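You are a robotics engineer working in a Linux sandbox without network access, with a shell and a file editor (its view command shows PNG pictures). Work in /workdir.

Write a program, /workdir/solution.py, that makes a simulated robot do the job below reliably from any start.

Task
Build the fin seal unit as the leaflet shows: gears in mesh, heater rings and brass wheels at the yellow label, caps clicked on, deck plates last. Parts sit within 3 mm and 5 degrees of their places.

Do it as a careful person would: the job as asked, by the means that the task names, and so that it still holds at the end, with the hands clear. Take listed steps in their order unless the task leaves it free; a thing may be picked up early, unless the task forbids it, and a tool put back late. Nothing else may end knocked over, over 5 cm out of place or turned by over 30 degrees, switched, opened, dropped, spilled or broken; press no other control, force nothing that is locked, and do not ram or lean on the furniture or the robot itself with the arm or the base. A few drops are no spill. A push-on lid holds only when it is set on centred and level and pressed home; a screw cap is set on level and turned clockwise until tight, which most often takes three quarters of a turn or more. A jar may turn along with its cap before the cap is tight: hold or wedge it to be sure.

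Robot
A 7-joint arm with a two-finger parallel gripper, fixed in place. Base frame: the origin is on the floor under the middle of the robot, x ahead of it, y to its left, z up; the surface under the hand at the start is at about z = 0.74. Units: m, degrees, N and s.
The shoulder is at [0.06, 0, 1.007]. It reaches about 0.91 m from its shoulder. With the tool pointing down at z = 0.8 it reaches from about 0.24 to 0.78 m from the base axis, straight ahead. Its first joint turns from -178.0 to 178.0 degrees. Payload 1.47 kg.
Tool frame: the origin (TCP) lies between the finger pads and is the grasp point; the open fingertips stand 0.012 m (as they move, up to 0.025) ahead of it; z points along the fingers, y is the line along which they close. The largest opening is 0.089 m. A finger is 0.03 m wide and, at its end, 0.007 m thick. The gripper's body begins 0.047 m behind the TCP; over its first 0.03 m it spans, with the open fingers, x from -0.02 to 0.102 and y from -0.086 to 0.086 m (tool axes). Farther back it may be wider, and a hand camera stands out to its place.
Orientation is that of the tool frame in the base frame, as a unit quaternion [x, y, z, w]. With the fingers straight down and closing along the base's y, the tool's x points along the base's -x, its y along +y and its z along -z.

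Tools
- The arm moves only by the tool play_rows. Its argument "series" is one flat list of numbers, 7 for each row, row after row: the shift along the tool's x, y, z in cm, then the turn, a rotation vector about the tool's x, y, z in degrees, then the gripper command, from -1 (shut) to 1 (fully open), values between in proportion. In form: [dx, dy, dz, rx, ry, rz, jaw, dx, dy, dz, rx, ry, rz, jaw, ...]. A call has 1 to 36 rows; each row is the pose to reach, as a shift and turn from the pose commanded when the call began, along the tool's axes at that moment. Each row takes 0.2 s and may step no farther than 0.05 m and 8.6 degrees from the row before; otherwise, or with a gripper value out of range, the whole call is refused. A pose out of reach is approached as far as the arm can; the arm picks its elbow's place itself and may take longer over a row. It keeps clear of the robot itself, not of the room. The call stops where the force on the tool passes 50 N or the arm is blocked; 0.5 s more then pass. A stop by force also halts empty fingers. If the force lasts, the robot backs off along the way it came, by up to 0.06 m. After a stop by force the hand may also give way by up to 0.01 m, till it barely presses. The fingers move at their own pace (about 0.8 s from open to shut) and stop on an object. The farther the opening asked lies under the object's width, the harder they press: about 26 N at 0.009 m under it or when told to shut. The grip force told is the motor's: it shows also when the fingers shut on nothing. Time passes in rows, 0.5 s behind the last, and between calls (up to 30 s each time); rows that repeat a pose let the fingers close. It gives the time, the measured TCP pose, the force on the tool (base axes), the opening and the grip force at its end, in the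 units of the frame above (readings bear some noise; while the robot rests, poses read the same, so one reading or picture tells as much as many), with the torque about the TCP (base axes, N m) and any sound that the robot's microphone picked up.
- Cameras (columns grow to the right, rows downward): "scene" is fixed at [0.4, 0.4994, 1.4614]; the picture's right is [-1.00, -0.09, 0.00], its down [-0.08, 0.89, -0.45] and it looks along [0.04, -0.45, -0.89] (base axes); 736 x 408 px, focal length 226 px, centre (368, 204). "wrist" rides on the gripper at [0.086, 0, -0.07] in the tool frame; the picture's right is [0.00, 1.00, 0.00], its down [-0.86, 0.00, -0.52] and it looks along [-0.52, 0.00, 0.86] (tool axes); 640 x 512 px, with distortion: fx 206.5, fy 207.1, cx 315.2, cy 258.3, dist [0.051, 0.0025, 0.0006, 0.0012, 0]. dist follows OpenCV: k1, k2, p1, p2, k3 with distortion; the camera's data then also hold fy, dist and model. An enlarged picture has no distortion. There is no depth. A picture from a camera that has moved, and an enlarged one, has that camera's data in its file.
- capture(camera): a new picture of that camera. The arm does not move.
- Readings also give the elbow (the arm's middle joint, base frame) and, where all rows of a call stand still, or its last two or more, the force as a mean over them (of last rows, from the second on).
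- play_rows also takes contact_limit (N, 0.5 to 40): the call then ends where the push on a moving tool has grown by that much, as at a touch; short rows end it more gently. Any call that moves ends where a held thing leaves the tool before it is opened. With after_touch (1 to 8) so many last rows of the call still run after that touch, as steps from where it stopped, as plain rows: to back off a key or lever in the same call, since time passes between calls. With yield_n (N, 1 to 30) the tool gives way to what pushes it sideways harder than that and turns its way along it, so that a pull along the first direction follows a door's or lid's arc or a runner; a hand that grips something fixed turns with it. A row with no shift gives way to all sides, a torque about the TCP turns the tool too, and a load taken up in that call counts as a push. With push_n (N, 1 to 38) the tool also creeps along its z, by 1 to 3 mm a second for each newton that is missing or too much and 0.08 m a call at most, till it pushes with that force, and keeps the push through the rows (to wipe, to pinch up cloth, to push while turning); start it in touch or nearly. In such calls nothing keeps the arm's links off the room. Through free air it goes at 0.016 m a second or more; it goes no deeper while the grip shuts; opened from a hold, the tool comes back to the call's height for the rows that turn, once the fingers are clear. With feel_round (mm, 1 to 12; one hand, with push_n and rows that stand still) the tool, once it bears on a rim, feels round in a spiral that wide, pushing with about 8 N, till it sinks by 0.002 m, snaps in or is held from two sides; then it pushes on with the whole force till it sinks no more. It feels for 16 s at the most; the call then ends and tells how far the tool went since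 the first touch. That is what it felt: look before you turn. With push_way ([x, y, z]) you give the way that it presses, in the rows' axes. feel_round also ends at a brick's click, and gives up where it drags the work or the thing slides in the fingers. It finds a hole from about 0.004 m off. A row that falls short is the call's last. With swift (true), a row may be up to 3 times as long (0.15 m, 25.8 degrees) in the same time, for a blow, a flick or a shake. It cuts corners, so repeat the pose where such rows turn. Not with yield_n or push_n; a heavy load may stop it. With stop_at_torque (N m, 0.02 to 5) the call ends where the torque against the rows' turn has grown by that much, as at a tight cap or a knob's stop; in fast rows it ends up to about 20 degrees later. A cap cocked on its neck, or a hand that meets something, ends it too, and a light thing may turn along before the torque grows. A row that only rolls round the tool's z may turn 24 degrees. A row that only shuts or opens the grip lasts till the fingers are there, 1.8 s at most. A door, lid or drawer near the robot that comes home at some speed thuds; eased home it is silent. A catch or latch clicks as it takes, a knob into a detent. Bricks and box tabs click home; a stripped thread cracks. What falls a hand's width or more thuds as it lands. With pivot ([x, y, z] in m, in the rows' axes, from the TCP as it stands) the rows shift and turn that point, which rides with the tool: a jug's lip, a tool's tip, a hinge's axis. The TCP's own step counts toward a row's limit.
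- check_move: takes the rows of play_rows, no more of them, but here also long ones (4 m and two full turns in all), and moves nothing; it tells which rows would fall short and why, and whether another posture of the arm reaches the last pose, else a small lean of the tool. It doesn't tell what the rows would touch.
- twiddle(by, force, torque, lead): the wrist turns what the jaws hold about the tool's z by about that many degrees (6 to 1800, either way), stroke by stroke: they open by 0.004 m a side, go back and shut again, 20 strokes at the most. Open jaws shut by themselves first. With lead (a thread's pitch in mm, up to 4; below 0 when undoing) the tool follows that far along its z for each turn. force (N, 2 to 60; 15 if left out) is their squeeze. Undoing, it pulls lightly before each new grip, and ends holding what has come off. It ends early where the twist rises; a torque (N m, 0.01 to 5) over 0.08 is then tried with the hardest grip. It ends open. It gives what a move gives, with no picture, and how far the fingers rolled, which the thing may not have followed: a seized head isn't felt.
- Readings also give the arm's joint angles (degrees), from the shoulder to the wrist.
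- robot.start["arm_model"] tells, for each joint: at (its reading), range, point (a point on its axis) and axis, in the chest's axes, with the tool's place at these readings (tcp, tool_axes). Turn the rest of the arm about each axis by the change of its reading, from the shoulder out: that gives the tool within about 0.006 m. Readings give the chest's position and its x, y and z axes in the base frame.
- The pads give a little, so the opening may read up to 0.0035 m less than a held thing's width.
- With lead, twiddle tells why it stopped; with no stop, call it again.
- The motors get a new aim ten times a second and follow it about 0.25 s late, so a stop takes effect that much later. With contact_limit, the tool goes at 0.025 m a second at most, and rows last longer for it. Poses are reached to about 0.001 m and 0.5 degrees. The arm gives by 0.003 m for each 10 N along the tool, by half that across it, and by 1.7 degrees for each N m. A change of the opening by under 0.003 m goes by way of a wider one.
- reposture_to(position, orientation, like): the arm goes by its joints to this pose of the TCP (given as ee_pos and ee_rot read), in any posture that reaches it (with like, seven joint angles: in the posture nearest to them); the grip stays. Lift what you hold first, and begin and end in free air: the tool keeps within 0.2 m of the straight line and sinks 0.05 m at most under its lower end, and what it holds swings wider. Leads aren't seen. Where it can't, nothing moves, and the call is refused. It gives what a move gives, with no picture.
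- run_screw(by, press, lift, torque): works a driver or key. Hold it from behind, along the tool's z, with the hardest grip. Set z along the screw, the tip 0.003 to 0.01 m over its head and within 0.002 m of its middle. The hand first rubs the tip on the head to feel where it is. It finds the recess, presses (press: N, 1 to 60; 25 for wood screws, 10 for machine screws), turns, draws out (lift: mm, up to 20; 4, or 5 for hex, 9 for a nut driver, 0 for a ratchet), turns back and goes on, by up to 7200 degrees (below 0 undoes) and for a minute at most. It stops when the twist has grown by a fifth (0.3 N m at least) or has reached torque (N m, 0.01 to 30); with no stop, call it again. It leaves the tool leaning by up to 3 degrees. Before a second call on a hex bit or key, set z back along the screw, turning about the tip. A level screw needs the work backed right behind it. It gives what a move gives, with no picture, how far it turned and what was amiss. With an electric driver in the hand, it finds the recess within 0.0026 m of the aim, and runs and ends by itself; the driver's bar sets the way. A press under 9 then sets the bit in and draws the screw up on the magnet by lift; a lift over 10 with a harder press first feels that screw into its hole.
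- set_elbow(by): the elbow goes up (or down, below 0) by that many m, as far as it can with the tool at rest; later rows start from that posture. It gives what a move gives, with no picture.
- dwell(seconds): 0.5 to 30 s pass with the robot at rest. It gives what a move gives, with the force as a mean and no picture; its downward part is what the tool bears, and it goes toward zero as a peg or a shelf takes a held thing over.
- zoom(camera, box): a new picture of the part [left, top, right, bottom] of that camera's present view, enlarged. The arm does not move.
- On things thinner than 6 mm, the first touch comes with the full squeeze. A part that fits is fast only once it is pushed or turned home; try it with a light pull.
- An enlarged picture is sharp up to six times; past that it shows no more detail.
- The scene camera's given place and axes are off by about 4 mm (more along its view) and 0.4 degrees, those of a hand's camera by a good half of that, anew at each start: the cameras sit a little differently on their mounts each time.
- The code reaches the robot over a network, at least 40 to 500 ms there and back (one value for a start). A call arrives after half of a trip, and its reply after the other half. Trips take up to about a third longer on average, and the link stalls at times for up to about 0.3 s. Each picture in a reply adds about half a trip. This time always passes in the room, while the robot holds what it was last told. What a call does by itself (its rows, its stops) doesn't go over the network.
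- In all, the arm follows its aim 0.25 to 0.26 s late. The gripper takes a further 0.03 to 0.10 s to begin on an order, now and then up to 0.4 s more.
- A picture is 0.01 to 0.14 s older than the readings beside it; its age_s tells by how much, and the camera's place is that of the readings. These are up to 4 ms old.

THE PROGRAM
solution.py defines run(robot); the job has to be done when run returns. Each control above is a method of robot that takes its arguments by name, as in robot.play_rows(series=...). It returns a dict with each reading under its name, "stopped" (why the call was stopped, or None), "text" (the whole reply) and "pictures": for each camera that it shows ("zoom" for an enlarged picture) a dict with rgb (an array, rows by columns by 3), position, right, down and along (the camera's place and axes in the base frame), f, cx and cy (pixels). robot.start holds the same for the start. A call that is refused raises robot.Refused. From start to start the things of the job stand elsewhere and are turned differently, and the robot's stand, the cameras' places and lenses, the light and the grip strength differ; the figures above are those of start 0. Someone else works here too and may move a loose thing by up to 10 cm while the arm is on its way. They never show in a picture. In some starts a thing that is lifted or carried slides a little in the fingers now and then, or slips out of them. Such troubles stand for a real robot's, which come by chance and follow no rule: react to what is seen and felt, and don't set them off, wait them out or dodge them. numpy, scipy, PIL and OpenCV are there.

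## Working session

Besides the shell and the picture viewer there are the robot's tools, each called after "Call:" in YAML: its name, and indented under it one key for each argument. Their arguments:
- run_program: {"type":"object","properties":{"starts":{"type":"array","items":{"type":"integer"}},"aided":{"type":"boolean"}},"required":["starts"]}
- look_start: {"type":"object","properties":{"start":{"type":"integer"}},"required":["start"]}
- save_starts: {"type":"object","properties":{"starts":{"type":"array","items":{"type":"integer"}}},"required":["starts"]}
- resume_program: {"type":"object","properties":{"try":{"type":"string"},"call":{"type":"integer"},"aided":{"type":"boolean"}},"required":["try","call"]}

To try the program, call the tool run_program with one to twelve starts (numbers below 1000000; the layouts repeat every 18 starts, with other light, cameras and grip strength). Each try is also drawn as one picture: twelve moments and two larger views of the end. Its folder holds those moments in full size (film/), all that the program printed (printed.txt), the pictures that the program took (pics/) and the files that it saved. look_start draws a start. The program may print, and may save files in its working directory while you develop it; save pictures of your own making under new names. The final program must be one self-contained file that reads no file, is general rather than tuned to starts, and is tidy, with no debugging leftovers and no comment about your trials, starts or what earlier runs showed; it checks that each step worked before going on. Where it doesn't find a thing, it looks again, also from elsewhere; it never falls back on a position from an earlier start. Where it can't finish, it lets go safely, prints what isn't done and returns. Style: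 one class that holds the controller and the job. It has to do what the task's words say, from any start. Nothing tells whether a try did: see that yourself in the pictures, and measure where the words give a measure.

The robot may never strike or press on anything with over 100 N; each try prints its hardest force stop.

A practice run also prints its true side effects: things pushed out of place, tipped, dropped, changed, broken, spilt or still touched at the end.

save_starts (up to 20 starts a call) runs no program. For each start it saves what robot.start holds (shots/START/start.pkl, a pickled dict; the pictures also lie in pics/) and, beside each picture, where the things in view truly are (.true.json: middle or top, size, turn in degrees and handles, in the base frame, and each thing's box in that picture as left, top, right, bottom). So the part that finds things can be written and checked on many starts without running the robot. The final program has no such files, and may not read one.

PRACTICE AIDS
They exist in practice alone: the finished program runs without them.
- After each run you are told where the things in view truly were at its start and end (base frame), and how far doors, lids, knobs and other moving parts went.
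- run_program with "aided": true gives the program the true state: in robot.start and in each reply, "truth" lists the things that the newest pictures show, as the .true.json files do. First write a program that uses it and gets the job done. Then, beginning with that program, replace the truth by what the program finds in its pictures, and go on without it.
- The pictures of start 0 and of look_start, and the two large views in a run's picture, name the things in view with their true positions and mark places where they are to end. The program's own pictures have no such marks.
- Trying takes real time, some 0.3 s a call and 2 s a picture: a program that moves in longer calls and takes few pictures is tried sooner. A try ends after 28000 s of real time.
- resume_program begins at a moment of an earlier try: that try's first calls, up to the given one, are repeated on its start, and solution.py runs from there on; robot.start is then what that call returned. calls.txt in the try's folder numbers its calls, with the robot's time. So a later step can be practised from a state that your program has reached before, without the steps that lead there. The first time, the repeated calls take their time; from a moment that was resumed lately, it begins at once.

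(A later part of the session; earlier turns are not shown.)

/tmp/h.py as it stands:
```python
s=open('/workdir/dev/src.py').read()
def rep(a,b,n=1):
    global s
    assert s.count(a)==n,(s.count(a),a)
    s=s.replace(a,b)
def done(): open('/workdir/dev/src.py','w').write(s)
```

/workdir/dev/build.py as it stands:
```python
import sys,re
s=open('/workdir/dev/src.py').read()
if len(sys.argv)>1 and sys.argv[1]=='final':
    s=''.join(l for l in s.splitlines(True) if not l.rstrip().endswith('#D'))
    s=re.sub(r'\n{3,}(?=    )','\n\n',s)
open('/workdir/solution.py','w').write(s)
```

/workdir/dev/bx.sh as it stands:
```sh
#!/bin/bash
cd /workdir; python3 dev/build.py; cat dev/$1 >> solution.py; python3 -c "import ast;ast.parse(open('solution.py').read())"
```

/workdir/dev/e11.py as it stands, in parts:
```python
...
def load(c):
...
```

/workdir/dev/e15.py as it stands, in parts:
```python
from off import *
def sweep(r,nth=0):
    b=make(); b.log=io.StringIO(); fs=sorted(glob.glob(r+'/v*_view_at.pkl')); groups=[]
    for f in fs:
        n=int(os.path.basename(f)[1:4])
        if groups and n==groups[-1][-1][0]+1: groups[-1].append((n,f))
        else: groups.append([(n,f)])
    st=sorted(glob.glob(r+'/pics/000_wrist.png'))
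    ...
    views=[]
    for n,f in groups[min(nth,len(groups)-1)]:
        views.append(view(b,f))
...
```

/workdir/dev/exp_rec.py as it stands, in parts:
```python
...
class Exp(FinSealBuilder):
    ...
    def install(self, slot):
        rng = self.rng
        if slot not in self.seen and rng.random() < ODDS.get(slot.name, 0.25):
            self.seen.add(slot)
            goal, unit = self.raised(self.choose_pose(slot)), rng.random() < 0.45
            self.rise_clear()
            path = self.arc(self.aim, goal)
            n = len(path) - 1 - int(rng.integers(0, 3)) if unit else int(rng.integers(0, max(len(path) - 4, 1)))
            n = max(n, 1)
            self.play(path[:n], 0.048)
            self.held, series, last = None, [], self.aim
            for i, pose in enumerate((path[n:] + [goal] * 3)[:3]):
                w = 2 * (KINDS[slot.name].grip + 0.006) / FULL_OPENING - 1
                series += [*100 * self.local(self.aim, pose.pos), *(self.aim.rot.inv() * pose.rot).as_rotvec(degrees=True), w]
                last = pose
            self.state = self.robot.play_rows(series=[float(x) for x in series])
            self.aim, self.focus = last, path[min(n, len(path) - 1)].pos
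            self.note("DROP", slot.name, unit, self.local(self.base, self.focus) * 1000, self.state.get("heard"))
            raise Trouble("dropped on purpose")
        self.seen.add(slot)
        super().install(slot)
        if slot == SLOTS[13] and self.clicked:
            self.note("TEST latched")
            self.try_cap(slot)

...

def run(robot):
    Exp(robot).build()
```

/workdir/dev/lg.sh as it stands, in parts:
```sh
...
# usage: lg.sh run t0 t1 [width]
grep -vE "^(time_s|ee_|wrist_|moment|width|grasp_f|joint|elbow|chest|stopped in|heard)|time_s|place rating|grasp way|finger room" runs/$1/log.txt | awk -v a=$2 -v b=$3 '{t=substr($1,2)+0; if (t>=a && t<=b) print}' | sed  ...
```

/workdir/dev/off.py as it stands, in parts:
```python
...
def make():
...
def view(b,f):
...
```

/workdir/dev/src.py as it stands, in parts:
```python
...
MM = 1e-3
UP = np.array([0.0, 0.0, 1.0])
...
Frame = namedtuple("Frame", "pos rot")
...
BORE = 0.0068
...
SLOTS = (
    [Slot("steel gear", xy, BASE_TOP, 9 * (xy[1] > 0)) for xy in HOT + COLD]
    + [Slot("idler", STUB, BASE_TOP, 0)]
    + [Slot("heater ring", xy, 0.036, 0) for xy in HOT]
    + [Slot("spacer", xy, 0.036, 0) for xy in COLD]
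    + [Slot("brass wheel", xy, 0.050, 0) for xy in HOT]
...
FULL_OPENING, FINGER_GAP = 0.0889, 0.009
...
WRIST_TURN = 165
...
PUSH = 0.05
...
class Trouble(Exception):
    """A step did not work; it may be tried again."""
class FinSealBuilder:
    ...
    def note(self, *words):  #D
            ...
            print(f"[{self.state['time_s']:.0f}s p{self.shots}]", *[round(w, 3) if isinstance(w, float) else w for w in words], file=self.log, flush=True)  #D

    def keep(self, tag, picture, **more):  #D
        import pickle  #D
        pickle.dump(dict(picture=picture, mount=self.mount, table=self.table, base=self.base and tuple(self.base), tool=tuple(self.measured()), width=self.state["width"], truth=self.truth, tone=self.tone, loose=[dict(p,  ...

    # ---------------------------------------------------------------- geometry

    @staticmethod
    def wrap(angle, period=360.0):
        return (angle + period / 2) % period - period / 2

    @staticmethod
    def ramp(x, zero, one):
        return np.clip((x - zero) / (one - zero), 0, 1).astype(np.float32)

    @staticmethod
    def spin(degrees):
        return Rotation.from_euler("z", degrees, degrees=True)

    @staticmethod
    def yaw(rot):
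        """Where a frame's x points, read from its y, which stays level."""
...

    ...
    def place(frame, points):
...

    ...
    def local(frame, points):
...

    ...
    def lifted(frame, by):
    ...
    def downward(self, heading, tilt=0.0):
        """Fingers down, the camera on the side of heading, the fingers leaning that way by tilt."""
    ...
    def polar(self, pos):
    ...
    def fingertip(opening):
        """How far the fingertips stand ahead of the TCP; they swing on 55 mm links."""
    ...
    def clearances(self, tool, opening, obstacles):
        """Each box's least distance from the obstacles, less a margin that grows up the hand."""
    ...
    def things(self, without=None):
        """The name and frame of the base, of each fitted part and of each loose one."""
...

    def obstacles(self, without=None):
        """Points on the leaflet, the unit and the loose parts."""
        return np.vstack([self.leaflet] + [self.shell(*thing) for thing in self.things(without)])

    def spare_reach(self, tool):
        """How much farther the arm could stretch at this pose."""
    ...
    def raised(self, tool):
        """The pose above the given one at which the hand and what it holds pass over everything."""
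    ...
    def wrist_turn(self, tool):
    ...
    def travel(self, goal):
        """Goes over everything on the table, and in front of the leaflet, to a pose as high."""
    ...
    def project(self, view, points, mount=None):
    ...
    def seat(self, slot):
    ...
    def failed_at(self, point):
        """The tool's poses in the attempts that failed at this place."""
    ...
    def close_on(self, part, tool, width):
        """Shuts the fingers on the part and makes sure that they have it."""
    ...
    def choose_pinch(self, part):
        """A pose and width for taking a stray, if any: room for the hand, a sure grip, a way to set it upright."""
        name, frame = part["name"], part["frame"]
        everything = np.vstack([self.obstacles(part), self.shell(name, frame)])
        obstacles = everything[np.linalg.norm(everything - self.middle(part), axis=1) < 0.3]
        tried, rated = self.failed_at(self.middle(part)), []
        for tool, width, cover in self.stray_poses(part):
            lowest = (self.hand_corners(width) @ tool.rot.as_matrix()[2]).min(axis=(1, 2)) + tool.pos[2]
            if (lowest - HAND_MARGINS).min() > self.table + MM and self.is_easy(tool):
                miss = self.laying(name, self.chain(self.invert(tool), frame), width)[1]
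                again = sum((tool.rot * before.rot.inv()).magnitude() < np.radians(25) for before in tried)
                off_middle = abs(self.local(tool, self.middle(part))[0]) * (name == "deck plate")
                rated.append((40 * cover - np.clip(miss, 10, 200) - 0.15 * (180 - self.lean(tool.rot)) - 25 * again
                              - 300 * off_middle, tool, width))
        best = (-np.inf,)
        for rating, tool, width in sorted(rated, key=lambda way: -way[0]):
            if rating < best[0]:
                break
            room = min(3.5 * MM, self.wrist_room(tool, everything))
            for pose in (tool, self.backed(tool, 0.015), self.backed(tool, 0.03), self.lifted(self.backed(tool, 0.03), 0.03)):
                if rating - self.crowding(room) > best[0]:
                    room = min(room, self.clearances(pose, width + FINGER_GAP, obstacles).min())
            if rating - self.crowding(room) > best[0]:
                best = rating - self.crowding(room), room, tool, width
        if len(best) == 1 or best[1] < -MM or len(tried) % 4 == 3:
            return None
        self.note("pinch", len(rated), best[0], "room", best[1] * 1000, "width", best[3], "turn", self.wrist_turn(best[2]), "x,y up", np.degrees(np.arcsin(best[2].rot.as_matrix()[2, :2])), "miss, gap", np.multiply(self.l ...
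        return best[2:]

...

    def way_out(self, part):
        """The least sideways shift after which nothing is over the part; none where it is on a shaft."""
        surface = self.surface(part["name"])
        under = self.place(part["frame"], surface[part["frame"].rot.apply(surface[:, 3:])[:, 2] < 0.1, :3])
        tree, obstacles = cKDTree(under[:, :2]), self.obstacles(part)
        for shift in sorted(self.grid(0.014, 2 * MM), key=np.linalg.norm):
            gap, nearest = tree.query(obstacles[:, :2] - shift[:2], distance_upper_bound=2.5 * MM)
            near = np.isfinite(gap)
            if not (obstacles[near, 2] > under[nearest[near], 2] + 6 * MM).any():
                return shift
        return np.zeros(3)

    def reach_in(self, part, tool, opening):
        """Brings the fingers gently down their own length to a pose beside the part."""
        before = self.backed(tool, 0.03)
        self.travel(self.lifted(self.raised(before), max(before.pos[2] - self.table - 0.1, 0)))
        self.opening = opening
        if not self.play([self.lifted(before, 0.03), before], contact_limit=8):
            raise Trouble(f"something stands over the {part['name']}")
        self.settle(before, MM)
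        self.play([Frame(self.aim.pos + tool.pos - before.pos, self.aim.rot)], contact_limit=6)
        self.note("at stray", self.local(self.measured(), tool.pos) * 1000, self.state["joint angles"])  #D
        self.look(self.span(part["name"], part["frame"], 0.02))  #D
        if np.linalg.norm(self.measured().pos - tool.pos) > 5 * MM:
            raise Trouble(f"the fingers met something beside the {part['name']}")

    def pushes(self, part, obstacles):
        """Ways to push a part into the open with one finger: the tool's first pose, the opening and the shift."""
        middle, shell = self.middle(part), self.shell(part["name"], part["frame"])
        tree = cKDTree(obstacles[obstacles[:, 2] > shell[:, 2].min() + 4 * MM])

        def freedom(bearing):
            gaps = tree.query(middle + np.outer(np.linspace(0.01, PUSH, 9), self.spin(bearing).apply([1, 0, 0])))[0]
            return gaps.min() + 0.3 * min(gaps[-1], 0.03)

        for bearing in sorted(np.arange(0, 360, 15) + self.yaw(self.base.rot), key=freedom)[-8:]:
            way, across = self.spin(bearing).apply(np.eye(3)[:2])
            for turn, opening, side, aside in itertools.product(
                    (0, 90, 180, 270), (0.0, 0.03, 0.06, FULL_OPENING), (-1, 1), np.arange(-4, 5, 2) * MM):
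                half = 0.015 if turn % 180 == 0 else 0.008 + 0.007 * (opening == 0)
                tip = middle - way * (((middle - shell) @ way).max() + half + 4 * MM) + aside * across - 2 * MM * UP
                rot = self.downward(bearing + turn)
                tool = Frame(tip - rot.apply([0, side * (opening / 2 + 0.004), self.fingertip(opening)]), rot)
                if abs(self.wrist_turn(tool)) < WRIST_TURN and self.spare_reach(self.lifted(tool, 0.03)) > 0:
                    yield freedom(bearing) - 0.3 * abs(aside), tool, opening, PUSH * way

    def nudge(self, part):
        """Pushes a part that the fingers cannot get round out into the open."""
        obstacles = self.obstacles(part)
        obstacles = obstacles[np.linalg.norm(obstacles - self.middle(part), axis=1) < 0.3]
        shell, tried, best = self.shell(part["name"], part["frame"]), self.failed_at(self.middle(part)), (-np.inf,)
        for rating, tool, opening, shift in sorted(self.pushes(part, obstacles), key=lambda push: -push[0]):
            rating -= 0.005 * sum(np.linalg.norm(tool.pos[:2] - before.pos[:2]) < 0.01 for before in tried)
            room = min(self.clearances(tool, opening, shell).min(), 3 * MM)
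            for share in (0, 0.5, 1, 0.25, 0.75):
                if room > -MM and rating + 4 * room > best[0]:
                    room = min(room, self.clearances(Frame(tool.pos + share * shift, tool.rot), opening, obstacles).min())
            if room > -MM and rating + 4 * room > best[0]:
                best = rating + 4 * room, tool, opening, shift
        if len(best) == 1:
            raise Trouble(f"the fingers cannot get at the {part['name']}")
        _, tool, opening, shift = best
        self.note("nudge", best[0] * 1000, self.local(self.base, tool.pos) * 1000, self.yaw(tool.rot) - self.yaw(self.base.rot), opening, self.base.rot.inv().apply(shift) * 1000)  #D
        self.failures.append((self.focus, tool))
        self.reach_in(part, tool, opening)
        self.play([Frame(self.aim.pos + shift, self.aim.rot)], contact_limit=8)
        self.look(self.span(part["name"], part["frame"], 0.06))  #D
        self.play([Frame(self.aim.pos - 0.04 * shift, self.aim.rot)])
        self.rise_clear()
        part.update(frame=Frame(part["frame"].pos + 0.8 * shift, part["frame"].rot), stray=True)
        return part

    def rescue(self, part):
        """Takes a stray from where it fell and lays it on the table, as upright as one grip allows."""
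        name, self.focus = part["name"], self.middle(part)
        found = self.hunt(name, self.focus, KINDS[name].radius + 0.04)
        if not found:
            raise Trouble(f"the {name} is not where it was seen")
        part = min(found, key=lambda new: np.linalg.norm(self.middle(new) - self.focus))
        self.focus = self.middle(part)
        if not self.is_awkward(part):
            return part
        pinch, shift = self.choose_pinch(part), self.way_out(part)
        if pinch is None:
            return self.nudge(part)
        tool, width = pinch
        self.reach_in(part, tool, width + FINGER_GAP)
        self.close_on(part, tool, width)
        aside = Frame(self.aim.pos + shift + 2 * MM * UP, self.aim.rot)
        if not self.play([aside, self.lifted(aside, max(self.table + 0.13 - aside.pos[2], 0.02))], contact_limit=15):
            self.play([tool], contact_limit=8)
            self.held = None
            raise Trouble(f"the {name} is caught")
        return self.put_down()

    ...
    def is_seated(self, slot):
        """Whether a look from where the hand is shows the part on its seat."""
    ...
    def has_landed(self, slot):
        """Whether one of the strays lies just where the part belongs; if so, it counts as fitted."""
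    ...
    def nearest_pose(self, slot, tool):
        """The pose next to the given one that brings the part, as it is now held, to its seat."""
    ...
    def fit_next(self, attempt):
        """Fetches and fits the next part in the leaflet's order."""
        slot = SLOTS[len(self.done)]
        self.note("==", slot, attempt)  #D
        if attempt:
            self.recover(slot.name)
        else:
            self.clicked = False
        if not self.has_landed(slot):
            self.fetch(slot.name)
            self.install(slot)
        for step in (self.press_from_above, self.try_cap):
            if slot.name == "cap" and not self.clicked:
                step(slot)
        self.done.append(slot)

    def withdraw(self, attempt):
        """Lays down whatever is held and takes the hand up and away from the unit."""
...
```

```bash
cd /workdir && cat /tmp/h.py - > /tmp/p2.py <<'E'
a=s.index('    def way_out(self, part):'); b=s.index('    def reach_in(')
s=s[:a]+'''    def way_out(self, part, tool, width):
        """The shift, before going straight up, on which the part and the hand rub least on other things."""
        surface, obstacles = self.surface(part["name"], 3 * MM), self.obstacles(part, 2 * MM)
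        obstacles = obstacles[np.linalg.norm(obstacles - tool.pos, axis=1) < 0.2]
        solid = np.hypot(surface[:, 0], surface[:, 1]) > BORE + 2 * MM
        body, tree = self.place(part["frame"], surface[solid, :3] - MM * surface[solid, 3:]), cKDTree(obstacles)

        def rubbing(shift):
            length = np.linalg.norm(shift)
            way = np.vstack([np.linspace(shift, 0, int(length / 0.003), False), shift + np.outer(range(3, 70, 3), MM * UP)])
            hits = np.isfinite(tree.query(body + way[:, None], distance_upper_bound=1.5 * MM)[0]).sum()
            room = min(self.clearances(Frame(tool.pos + by, tool.rot), width, obstacles[::3]).min() for by in way[:-8:4])
            self.last = hits, room  #D
            return hits / len(body) + 5 * length + 200 * max(-room, 0)

        best = min((self.spin(self.yaw(self.base.rot) + bearing).apply([length, 0, rise]) * MM
                    for length in (0, 3, 6, 10, 15, 25, 40) for rise in (2, 2 + length / 2)
                    for bearing in range(0, 360, 30 if length else 360)), key=rubbing)
        self.note("way out", self.base.rot.inv().apply(best) * 1000, rubbing(best), self.last, "straight", rubbing(2 * MM * UP), self.last)  #D
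        return best

'''+s[b:]
rep('''    def obstacles(self, without=None):''','''    def obstacles(self, without=None, spacing=4 * MM):''')
rep('''[self.shell(*thing) for thing in self.things(without)])''','''[self.shell(*thing, spacing) for thing in self.things(without)])''')
rep('''        pinch, shift = self.choose_pinch(part), self.way_out(part)
''','''        pinch = self.choose_pinch(part)
''')
rep('''        self.reach_in(part, tool, width + FINGER_GAP)
        self.close_on(part, tool, width)
        aside = Frame(self.aim.pos + shift + 2 * MM * UP, self.aim.rot)
''','''        shift = self.way_out(part, tool, width)
        self.reach_in(part, tool, width + FINGER_GAP)
        self.close_on(part, tool, width)
        aside = Frame(self.aim.pos + shift, self.aim.rot)
''')
rep('''        if len(best) == 1 or best[1] < -MM or len(tried) % 4 == 3:''','''        if len(best) == 1 or best[1] < self.least_room(tried) or len(tried) % 4 == 3:''')
rep('''    @staticmethod
    def crowding(room):''','''    @staticmethod
    def least_room(tried):
        """The clearance at which the hand still feels its way in; it uses up its margins as attempts fail."""
        return -MM * min(1 + 1.5 * len(tried), 5)

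    @staticmethod
    def crowding(room):''')
a=s.index('    def pushes(self'); b=s.index('        if len(best) == 1:\n            raise Trouble(f"the fingers cannot')
s=s[:a]+'''    def pushes(self, part, obstacles):
        """Ways to push a part into the open with one finger: a rating, the first pose, the opening and the shift."""
        middle, shell = self.middle(part), self.shell(part["name"], part["frame"])
        tree = cKDTree(obstacles[obstacles[:, 2] > shell[:, 2].min() + 4 * MM])

        def freedom(bearing):
            gaps = tree.query(middle + np.outer(np.linspace(0.01, PUSH, 9), self.spin(bearing).apply([1, 0, 0])))[0]
            return gaps.min() + 0.3 * min(gaps[-1], 0.03)

        for bearing in sorted(np.arange(0, 360, 15) + self.yaw(self.base.rot), key=freedom)[-8:]:
            (way, across), free = self.spin(bearing).apply(np.eye(3)[:2]), freedom(bearing)
            for turn, opening, side in itertools.product((0, 90, 180, 270), (0.0, 0.03, 0.06, FULL_OPENING), (-1, 1)):
                rot = self.downward(bearing + turn)
                half = 0.015 if turn % 180 == 0 else 0.004 + 0.0075 * (opening == 0)
                touch = Frame(middle - way * (((middle - shell) @ way).max() + half)
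                              - rot.apply([0, side * (opening / 2 + 0.004), self.fingertip(opening)]), rot)
                if abs(self.wrist_turn(touch)) > WRIST_TURN or self.spare_reach(self.lifted(touch, 0.03)) < 0:
                    continue
                for gap, aside, up in np.array(list(itertools.product((1.5, 4, 8), range(-4, 5, 2), (-2, 1, 4)))) * MM:
                    tool = Frame(touch.pos - gap * way + aside * across + up * UP, rot)
                    yield free - 0.3 * abs(aside) - 0.5 * up, tool, opening, PUSH * way

    def nudge(self, part):
        """Pushes a part that the fingers cannot get round out into the open."""
        obstacles, tried = self.obstacles(part), self.failed_at(self.middle(part))
        away = np.linalg.norm(obstacles - self.middle(part), axis=1)
        shell, close, obstacles = self.shell(part["name"], part["frame"]), obstacles[away < 0.06], obstacles[away < 0.3]
        best = (-np.inf,)
        for rating, tool, opening, shift in sorted(self.pushes(part, obstacles), key=lambda push: -push[0]):
            rating -= 0.005 * sum(np.linalg.norm(tool.pos[:2] - before.pos[:2]) < 0.01 for before in tried)
            room = 3 * MM
            for share, points in [(0, close), (0, shell)] + [(share, obstacles) for share in (0, 0.5, 1, 0.25, 0.75)]:
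                room = min(room, self.clearances(Frame(tool.pos + share * shift, tool.rot), opening, points).min())
                if room < self.least_room(tried) or rating + 4 * room <= best[0]:
                    break
            else:
                best = rating + 4 * room, tool, opening, shift
                self.last = room  #D
'''+s[b:]
rep('''self.note("nudge", best[0] * 1000,''','''self.note("nudge", best[0] * 1000, "room", self.last * 1000,''')
rep('''        self.done.append(slot)
''','''        self.done.append(slot)
        self.loose = [part for part in self.loose if any(part["name"] == later.name for later in SLOTS[len(self.done):])]
''')
done()
E
python3 /tmp/p2.py
cat > dev/e28.py <<'E'
from e15 import *
# usage: run view[,view] [nfail] : plans for the strays in the loose list of that time
r='runs/'+sys.argv[1]; b,_=sweep(r); b.log=sys.stdout
for k0 in map(int,sys.argv[2].split(',')):
    f=glob.glob(f'{r}/v{k0:03d}_*')[0]; view(b,f); d=pickle.load(open(f,'rb')); b.held=None
    b.loose=[dict(p,frame=Frame(*p['frame'])) for p in d['loose']]
    for p in [p for p in b.loose if p.get('stray')]:
      for nf in map(int,(sys.argv[3] if len(sys.argv)>3 else '0').split(',')):
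        b.failures=[(b.middle(p),Frame(np.zeros(3),b.spin(0)))]*nf
        print('---',r,k0,nf,p['name'],np.round(b.local(b.base,b.middle(p))*1000), np.round(b.base.rot.inv().apply(p['frame'].rot.apply(UP)),2))
        t=time.time(); pin=b.choose_pinch(p); print('pinch',pin is not None,round(time.time()-t))
        if pin: b.way_out(p,*pin); print(round(time.time()-t))
        def stop(*a): raise Trouble('stub')
        b.reach_in=stop
        try: b.nudge(p)
        except Trouble as e: print(e,round(time.time()-t))
E
grep -nE "cannot get|caught" runs/020_start10{18,19,20,25}/log.txt | cut -c1-110 | awk 'NR%3==1'
(python3 dev/e28.py 020_start1019 140,164,177;  python3 dev/e28.py 020_start1025 223,259 0,1) | cut -c1-220
```

```text
runs/020_start1018/log.txt:394:[984s p156] TROUBLE the fingers cannot get at the cap
runs/020_start1018/log.txt:406:[1102s p180] TROUBLE the fingers cannot get at the cap
runs/020_start1018/log.txt:450:[1291s p212] TROUBLE the fingers cannot get at the cap
runs/020_start1018/log.txt:462:[1423s p236] TROUBLE the fingers cannot get at the cap
runs/020_start1018/log.txt:474:[1556s p260] TROUBLE the fingers cannot get at the cap
runs/020_start1018/log.txt:486:[1690s p284] TROUBLE the fingers cannot get at the cap
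runs/020_start1019/log.txt:369:[1070s p168] TROUBLE the green wheel is caught
runs/020_start1019/log.txt:397:[1276s p201] TROUBLE the green wheel is caught
runs/020_start1019/log.txt:425:[1495s p234] TROUBLE the green wheel is caught
runs/020_start1025/log.txt:402:[959s p141] TROUBLE the fingers cannot get at the cap
runs/020_start1025/log.txt:507:[1346s p198] TROUBLE the fingers cannot get at the cap
runs/020_start1025/log.txt:519:[1494s p222] TROUBLE the fingers cannot get at the cap
runs/020_start1025/log.txt:535:[1653s p246] TROUBLE the fingers cannot get at the cap
runs/020_start1025/log.txt:559:[1837s p270] TROUBLE the fingers cannot get at the cap
--- runs/020_start1019 140 0 green wheel [-11.   9.  39.] [-0.09 -0.68  0.72]
pinch False 5
[0s p0] nudge 32.579 room 3.0 [-17.78  50.8   67.44] 285.0 0.0 [ 12.94 -48.3    0.  ]
stub 20
--- runs/020_start1019 164 0 green wheel [ 1. -9. 42.] [-0.14 -0.99  0.  ]
[0s p0] pinch 534 -20.019 room 3.5 width 0.013 turn -89.059 x,y up [0.   0.13] miss, gap [60.  0.]
pinch True 2
[0s p0] way out [-3.   5.2  2. ] 0.054 (np.int64(15), np.float64(0.002809957335829054)) straight 0.278 (np.int64(181), np.float64(0.004972186004013365))
8
[0s p0] nudge 43.303 room 3.0 [  0.94 -10.43  64.25] 360.0 0.03 [  0. -50.   0.]
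stub 21
--- runs/020_start1019 177 0 green wheel [ 1. -9. 40.] [-0.14 -0.99  0.01]
[0s p0] pinch 534 -20.128 room 3.5 width 0.013 turn 90.914 x,y up [-0.   -0.85] miss, gap [60.  0.]
pinch True 3
[0s p0] way out [-3.   5.2  5. ] 0.048 (np.int64(6), np.float64(0.003288835614355768)) straight 0.285 (np.int64(186), np.float64(0.004761779289780363))
9
[0s p0] nudge 43.791 room 2.936 [  0.68 -25.16  59.22] 180.0 0.06 [  0. -50.   0.]
stub 22
--- runs/020_start1025 223 0 cap [  7. -15.  28.] [-0.88  0.48  0.07]
pinch False 6
[0s p0] nudge 25.392 room 2.25 [  3.25 -15.53  56.29] 180.0 0.03 [ -0. -50.   0.]
stub 28
--- runs/020_start1025 223 1 cap [  7. -15.  28.] [-0.88  0.48  0.07]
[0s p0] pinch 727 -315.314 room -2.095 width 0.022 turn 72.526 x,y up [ 9.66 14.96] miss, gap [30.66  0.  ]
pinch True 8
[0s p0] way out [3.  5.2 5. ] 0.233 (np.int64(0), np.float64(-0.000970332714270071)) straight 0.638 (np.int64(0), np.float64(-0.0031401960894779507))
16
[0s p0] nudge 25.392 room 2.25 [  3.25 -15.53  56.29] 180.0 0.03 [ -0. -50.   0.]
stub 38
--- runs/020_start1025 259 0 cap [  8. -16.  26.] [ 0.85 -0.52 -0.07]
pinch False 7
[0s p0] nudge 23.231 room 1.854 [  3.65 -16.69  54.63] 180.0 0.03 [ -0. -50.   0.]
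stub 27
--- runs/020_start1025 259 1 cap [  8. -16.  26.] [ 0.85 -0.52 -0.07]
pinch False 7
[0s p0] nudge 23.231 room 1.854 [  3.65 -16.69  54.63] 180.0 0.03 [ -0. -50.   0.]
stub 28
```

```bash
cd /workdir && (python3 dev/e28.py 020_start1018 156,180,212 0,1,2,4 > /tmp/o1 &  python3 dev/e28.py 020_start1018 147,151 0 > /tmp/o2; wait; cat /tmp/o2 /tmp/o1) | grep -v "^[0-9]*$" | cut -c1-170
```

```text
--- runs/020_start1018 147 0 cap [ 86. -37.  28.] [-0.73 -0.69  0.01]
pinch False 7
[0s p0] nudge 33.557 room 3.0 [107.32  -5.83  50.58] -90.0 0.03 [  0. -50.   0.]
stub 16
--- runs/020_start1018 151 0 cap [ 86. -38.  27.] [ 0.66  0.74 -0.12]
pinch False 6
[0s p0] nudge 33.304 room 3.0 [110.41 -13.36  55.89] 75.0 0.03 [-12.94 -48.3    0.  ]
stub 15
--- runs/020_start1018 156 0 cap [ 86. -78.  27.] [ 0.66  0.74 -0.12]
[0s p0] pinch 539 -27.553 room 1.843 width 0.022 turn 124.056 x,y up [0. 0.] miss, gap [31.64  0.  ]
pinch True 3
[0s p0] way out [0. 0. 2.] 0.01 (np.int64(0), np.float64(0.0035080507232071066)) straight 0.01 (np.int64(0), np.float64(0.0035080507232071066))
[0s p0] nudge 53.092 room 3.0 [ 85.24 -77.39  55.89] 60.0 0.03 [ 43.3 -25.    0. ]
stub 18
--- runs/020_start1018 156 1 cap [ 86. -78.  27.] [ 0.66  0.74 -0.12]
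[0s p0] pinch 539 -27.553 room 1.843 width 0.022 turn 124.056 x,y up [0. 0.] miss, gap [31.64  0.  ]
pinch True 2
[0s p0] way out [0. 0. 2.] 0.01 (np.int64(0), np.float64(0.0035080507232071066)) straight 0.01 (np.int64(0), np.float64(0.0035080507232071066))
[0s p0] nudge 53.092 room 3.0 [ 85.24 -77.39  55.89] 60.0 0.03 [ 43.3 -25.    0. ]
stub 15
--- runs/020_start1018 156 2 cap [ 86. -78.  27.] [ 0.66  0.74 -0.12]
[0s p0] pinch 539 -27.553 room 1.843 width 0.022 turn 124.056 x,y up [0. 0.] miss, gap [31.64  0.  ]
pinch True 2
[0s p0] way out [0. 0. 2.] 0.01 (np.int64(0), np.float64(0.0035080507232071066)) straight 0.01 (np.int64(0), np.float64(0.0035080507232071066))
[0s p0] nudge 53.092 room 3.0 [ 85.24 -77.39  55.89] 60.0 0.03 [ 43.3 -25.    0. ]
stub 15
--- runs/020_start1018 156 4 cap [ 86. -78.  27.] [ 0.66  0.74 -0.12]
[0s p0] pinch 539 -27.553 room 1.843 width 0.022 turn 124.056 x,y up [0. 0.] miss, gap [31.64  0.  ]
pinch True 2
[0s p0] way out [0. 0. 2.] 0.01 (np.int64(0), np.float64(0.0035080507232071066)) straight 0.01 (np.int64(0), np.float64(0.0035080507232071066))
[0s p0] nudge 53.092 room 3.0 [ 85.24 -77.39  55.89] 60.0 0.03 [ 43.3 -25.    0. ]
stub 16
--- runs/020_start1018 180 0 cap [ 85. -89.   7.] [ 0. -0. -1.]
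pinch False 3
the fingers cannot get at the cap 22
--- runs/020_start1018 180 1 cap [ 85. -89.   7.] [ 0. -0. -1.]
pinch False 3
[0s p0] nudge 22.657 room -1.583 [ 50.68 -87.53  35.56] 165.0 0.0 [ 48.3  -12.94   0.  ]
stub 28
--- runs/020_start1018 180 2 cap [ 85. -89.   7.] [ 0. -0. -1.]
[0s p0] pinch 400 -616.496 room -3.519 width 0.022 turn 121.711 x,y up [10.  0.] miss, gap [230.   0.]
pinch True 3
[0s p0] way out [  0. -10.   7.] 0.061 (np.int64(0), np.float64(4.410723241435148e-05)) straight 0.541 (np.int64(0), np.float64(-0.0026546625564187985))
[0s p0] nudge 22.657 room -1.583 [ 50.68 -87.53  35.56] 165.0 0.0 [ 48.3  -12.94   0.  ]
stub 29
--- runs/020_start1018 180 4 cap [ 85. -89.   7.] [ 0. -0. -1.]
[0s p0] pinch 400 -616.496 room -3.519 width 0.022 turn 121.711 x,y up [10.  0.] miss, gap [230.   0.]
pinch True 3
[0s p0] way out [  0. -10.   7.] 0.061 (np.int64(0), np.float64(4.410723241435148e-05)) straight 0.541 (np.int64(0), np.float64(-0.0026546625564187985))
[0s p0] nudge 22.657 room -1.583 [ 50.68 -87.53  35.56] 165.0 0.0 [ 48.3  -12.94   0.  ]
stub 31
--- runs/020_start1018 212 0 cap [ 86. -88.   7.] [-0. -0. -1.]
pinch False 3
the fingers cannot get at the cap 22
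--- runs/020_start1018 212 1 cap [ 86. -88.   7.] [-0. -0. -1.]
pinch False 3
[0s p0] nudge 22.2 room -1.668 [ 50.85 -87.4   35.68] 165.0 0.0 [ 48.3  -12.94   0.  ]
stub 30
--- runs/020_start1018 212 2 cap [ 86. -88.   7.] [-0. -0. -1.]
[0s p0] pinch 400 -601.347 room -3.351 width 0.022 turn 122.477 x,y up [10.  0.] miss, gap [230.   0.]
pinch True 4
[0s p0] way out [  0. -10.   7.] 0.061 (np.int64(0), np.float64(0.00041975994038982896)) straight 0.412 (np.int64(0), np.float64(-0.002009755524074796))
[0s p0] nudge 22.2 room -1.668 [ 50.85 -87.4   35.68] 165.0 0.0 [ 48.3  -12.94   0.  ]
stub 39
--- runs/020_start1018 212 4 cap [ 86. -88.   7.] [-0. -0. -1.]
[0s p0] pinch 400 -601.347 room -3.351 width 0.022 turn 122.477 x,y up [10.  0.] miss, gap [230.   0.]
pinch True 4
[0s p0] way out [  0. -10.   7.] 0.061 (np.int64(0), np.float64(0.00041975994038982896)) straight 0.412 (np.int64(0), np.float64(-0.002009755524074796))
[0s p0] nudge 22.2 room -1.668 [ 50.85 -87.4   35.68] 165.0 0.0 [ 48.3  -12.94   0.  ]
stub 35
```

```bash
cd /workdir && grep -n "def way_out\|def least_room\|def broad\|def is_borne\|def has_landed\|def recover\|def fit_next" dev/src.py && python3 -c "import ast;ast.parse(open('dev/src.py').read())" && sed -n '/def has_landed/,/def withdraw/p' dev/src.py; grep -c "class Exp" solution.py
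```

```text
986:    def broad(mask, radius):
1171:    def is_borne(self, part, others):
1476:    def least_room(tried):
1487:    def way_out(self, part, tool, width):
1803:    def has_landed(self, slot):
1823:    def recover(self, name):
1832:    def fit_next(self, attempt):
    def has_landed(self, slot):
        """Whether one of the strays lies just where the part belongs; if so, it counts as fitted."""
        seat = self.seat(slot)
        for part in self.loose:
            off = self.chain(self.invert(seat), part["frame"])
            turn = self.lean(off.rot) / 8 if KINDS[slot.name].band else np.degrees(off.rot.magnitude()) / 2
            if part["name"] == slot.name and turn < 1 and np.linalg.norm(off.pos) < 4.5 * MM:
                self.forget(part)
                return True
        return False

    def nearest_pose(self, slot, tool):
        """The pose next to the given one that brings the part, as it is now held, to its seat."""
        seat, kind = self.seat(slot), KINDS[slot.name]
        turn = self.yaw(tool.rot * self.held.frame.rot) - self.yaw(seat.rot)
        turn -= self.wrap(turn, 360 / kind.teeth if kind.teeth else 360 if slot.name == "deck plate" else 1)
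        return self.tool_for(Frame(seat.pos, self.spin(turn) * seat.rot))

    # ---------------------------------------------------------------- the job

    def recover(self, name):
        """Frees the hand after a step that did not work, and sees how things lie now."""
        self.failures.append((self.focus, self.aim))
        focus = self.focus
        if self.held:
            self.put_down()
        self.let_go()
        self.hunt(name, focus)

    def fit_next(self, attempt):
        """Fetches and fits the next part in the leaflet's order."""
        slot = SLOTS[len(self.done)]
        self.note("==", slot, attempt)  #D
        if attempt:
            self.recover(slot.name)
        else:
            self.clicked = False
        if not self.has_landed(slot):
            self.fetch(slot.name)
            self.install(slot)
        for step in (self.press_from_above, self.try_cap):
            if slot.name == "cap" and not self.clicked:
                step(slot)
        self.done.append(slot)
        self.loose = [part for part in self.loose if any(part["name"] == later.name for later in SLOTS[len(self.done):])]

    def withdraw(self, attempt):
0
```

```bash
cd /workdir && cat > dev/e29.py <<'E'
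from off import *
b=make(); res={}; b.log=io.StringIO()
def test(v,slot):
    b.look=lambda *a:v; b.log=io.StringIO()
    uv=b.project(v,b.shell(slot.name,b.seat(slot)))
    if not ((uv>0)&(uv<v['rgb'].shape[1::-1])).all(1).mean()>0.8: return None
    try: b.is_seated(slot)
    except Trouble: return None
    return float(b.log.getvalue().split()[3])
for f in sorted(glob.glob('runs/021*/v*is_seated.pkl'))+sorted(glob.glob('runs/020*/v*is_seated.pkl')):
    v=view(b,f); i=len(b.done); s=SLOTS[i]
    x=test(v,s)
    if x is not None: res.setdefault(('yes',s.name),[]).append(x)
    for t in SLOTS[i+1:]:
        below=[u for u in SLOTS[i+1:SLOTS.index(t)] if u.xy==t.xy]
        if not below and (x:=test(v,t)) is not None: res.setdefault(('no',t.name),[]).append(x)
for k,x in sorted(res.items()): print(k,len(x),np.round(np.percentile(x,[0,5,50,95,100]),2))
E
python3 dev/e29.py
```

```text
('no', 'brass wheel') 36 [0.29 0.31 0.37 0.45 0.46]
('no', 'cap') 64 [0.09 0.11 0.22 0.37 0.4 ]
('no', 'deck plate') 13 [0.05 0.06 0.08 0.12 0.13]
('no', 'green wheel') 32 [0.15 0.18 0.22 0.28 0.29]
('no', 'heater ring') 37 [0.24 0.28 0.34 0.41 0.44]
('no', 'idler') 30 [0.2  0.22 0.26 0.29 0.31]
('no', 'spacer') 43 [0.32 0.37 0.46 0.55 0.61]
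('no', 'steel gear') 2 [0.19 0.19 0.21 0.22 0.23]
('yes', 'brass wheel') 32 [0.78 0.79 0.86 0.9  0.9 ]
('yes', 'cap') 58 [0.5  0.7  0.83 0.98 0.98]
('yes', 'deck plate') 26 [0.7  0.74 0.89 0.95 0.95]
('yes', 'green wheel') 31 [0.83 0.84 0.89 0.92 0.92]
('yes', 'heater ring') 36 [0.76 0.79 0.84 0.87 0.89]
('yes', 'idler') 18 [0.87 0.89 0.92 0.94 0.95]
('yes', 'spacer') 32 [0.69 0.73 0.8  0.85 0.85]
('yes', 'steel gear') 72 [0.73 0.75 0.79 0.83 0.84]
```

```bash
cd /workdir && cat /tmp/h.py - > /tmp/p3.py <<'E'
a=s.index('    def has_landed(self, slot):'); b=s.index('    def nearest_pose(')
s=s[:a]+'''    def has_landed(self, slot):
        """Whether a part that was lost has come to lie just where it belongs, as seen from two sides."""
        seat = self.seat(slot)
        for turn in np.array([110, 20]) * np.copysign(1, self.wrist_turn(self.aim)):
            self.travel(self.raised(Frame(seat.pos, self.downward(self.polar(seat.pos)[1] + turn))))
            if not self.is_seated(slot, 0.65):
                return False
        return True

'''+s[b:]
rep('''    def is_seated(self, slot):''','''    def is_seated(self, slot, least_share=0.5):''')
rep('''        return share > 0.5 and np.linalg.norm(frame.pos - seat.pos) < 3.5 * MM''','''        return share > least_share and np.linalg.norm(frame.pos - seat.pos) < 3.5 * MM''')
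rep('''        if not self.has_landed(slot):
''','''        if not (attempt and (self.clicked or self.has_landed(slot))):
''')
rep('''        self.loose = [part for part in self.loose if any(part["name"] == later.name for later in SLOTS[len(self.done):])]
''','''        needed = {later.name for later in SLOTS[len(self.done):]}
        self.loose = [part for part in self.loose if part["name"] in needed
                      and np.linalg.norm(part["frame"].pos - self.seat(slot).pos) > 0.01]
''')
done()
E
python3 /tmp/p3.py; grep -n "snap" runs/02[01]*/log.txt | grep -v "^.*heard snap" | head -3; for r in runs/02[01]*; do awk '/== Slot/{s=$4} /heard.*snap/{print s}' $r/log.txt; done | sort | uniq -c; cd dev && timeout 500 python3 mock.py 0 2>&1 | tail -3
```

```text
     58 Slot(name='cap',
The fin seal unit is built.
0 19 grasp [-0.3 -0.1] place [4.5 4.5] pd 1 {'reach': (np.float64(10.9), 'idler'), 'leaf': (np.float64(23.6), 'cap'), 'turn': (np.float64(13.2), 'steel gear'), 'rmin': (np.float64(333.1), 'deck plate')} 31
```

```bash
cd /workdir && awk '/== Slot\(name=.cap., xy=\(0.045, 0.025\)/{p=1} /== Slot\(name=.cap., xy=\(-0.045, -0.025\)/{p=0} p' runs/020_start1021/log.txt | grep -E "over|down|press|snap|seated|pull|TROUBLE|==|gripped" | sed 's/the force on the tool changed.*tool got/touch/' | cut -c1-150 | tail -14; grep -h " press" runs/021*/log.txt | awk '{print $NF}' | sort | uniq -c; grep -h " press" runs/021_start7[01]/log.txt | cut -c1-100
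```

```text
[1225s p173] gripped 0.022 28.3 [0.2, 0.9, 1.2] [0.02, 0.01, 0.0] [0.29 0.34 0.33]
[1236s p173] put down [ 498.89 -315.69  739.21] lean 0.163 gap 0.0 left [ 0.68 -0.35 -0.1 ] [-43.5, 26.0, 5.5, 121.6, 34.4, 24.1, -83.7]
[1254s p176] gripped 0.021 27.8 [-0.6, -0.6, 0.3] [0.0, -0.02, -0.02] [-0.2  -0.26  0.34]
[1259s p176] TROUBLE dropped on purpose
[1259s p176] == Slot(name='cap', xy=(0.045, 0.025), z=0.063, turn=0) 1
[1332s p185] gripped 0.022 27.8 [1.1, -1.7, 0.0] [0.0, 0.01, 0.0] [-0.22 -0.14 -0.31]
[1356s p185] put down [ 491.88 -323.54  754.62] lean 94.979 gap 3.225 left [-0.33 -0.02  0.38] [-64.4, 53.2, 5.9, 88.1, 52.5, 81.9, -142.9]
[1399s p191] gripped 0.021 28.2 [0.0, -0.1, 1.2] [0.01, 0.05, 0.03] [ 0.16  0.06 -0.47]
[1415s p191] put down [ 514.52 -326.15  742.77] lean 14.994 gap 0.773 left [-0.62 -0.25 -0.15] [-67.0, 56.3, 12.7, 84.0, 48.3, 79.2, -138.7]
[1454s p198] gripped 0.021 27.9 [-0.2, 0.0, 0.3] [-0.01, 0.0, -0.02] [-0.38  0.24 -0.47]
[1462s p200] over [0.03 0.56 0.31] [3.4, 49.1, -22.5, 68.2, 18.5, 66.0, 151.8]
[1464s p200]   down [-0.71 -0.06 -1.81] [-0.4, 0.3, 0.9] [-0.02, 0.02, 0.04]
[1465s p200]    stopped: None heard snap F [0.1, -0.4, 0.3] [ 717.9 -121.8  831.9] [2.0, 49.7, -20.0, 68.6, 16.8, 64.5, 152.6]
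[1466s p201] seated 0.81 [0.86 0.01 1.37]
      4 False
     33 True
[758s p119]   press [ 45.2  -24.49  90.75] [-3.9, 0.9, 10.2] True
[785s p124]   press [45.44 25.32 92.75] [-1.8, 0.7, 9.6] True
[877s p139]   press [-44.18 -25.24  91.95] [-4.4, 1.2, 12.3] True
[905s p144]   press [-44.73  26.13  92.65] [-7.2, -0.6, 10.7] True
[784s p109]   press [-45.   -25.58  92.53] [-2.1, 3.3, 10.3] True
```

```bash
cd /workdir && python3 - <<'E'
s=open('dev/exp_rec.py').read()
a=s.index('        if slot == SLOTS[13]'); b=s.index('\ndef run(')
open('dev/exp_rec.py','w').write(s[:a]+'\n'+s[b:])
E
tail -12 dev/exp_rec.py; dev/bx.sh exp_rec.py
```

```text
                series += [*100 * self.local(self.aim, pose.pos), *(self.aim.rot.inv() * pose.rot).as_rotvec(degrees=True), w]
                last = pose
            self.state = self.robot.play_rows(series=[float(x) for x in series])
            self.aim, self.focus = last, path[min(n, len(path) - 1)].pos
            self.note("DROP", slot.name, unit, self.local(self.base, self.focus) * 1000, self.state.get("heard"))
            raise Trouble("dropped on purpose")
        self.seen.add(slot)
        super().install(slot)


def run(robot):
    Exp(robot).build()
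```

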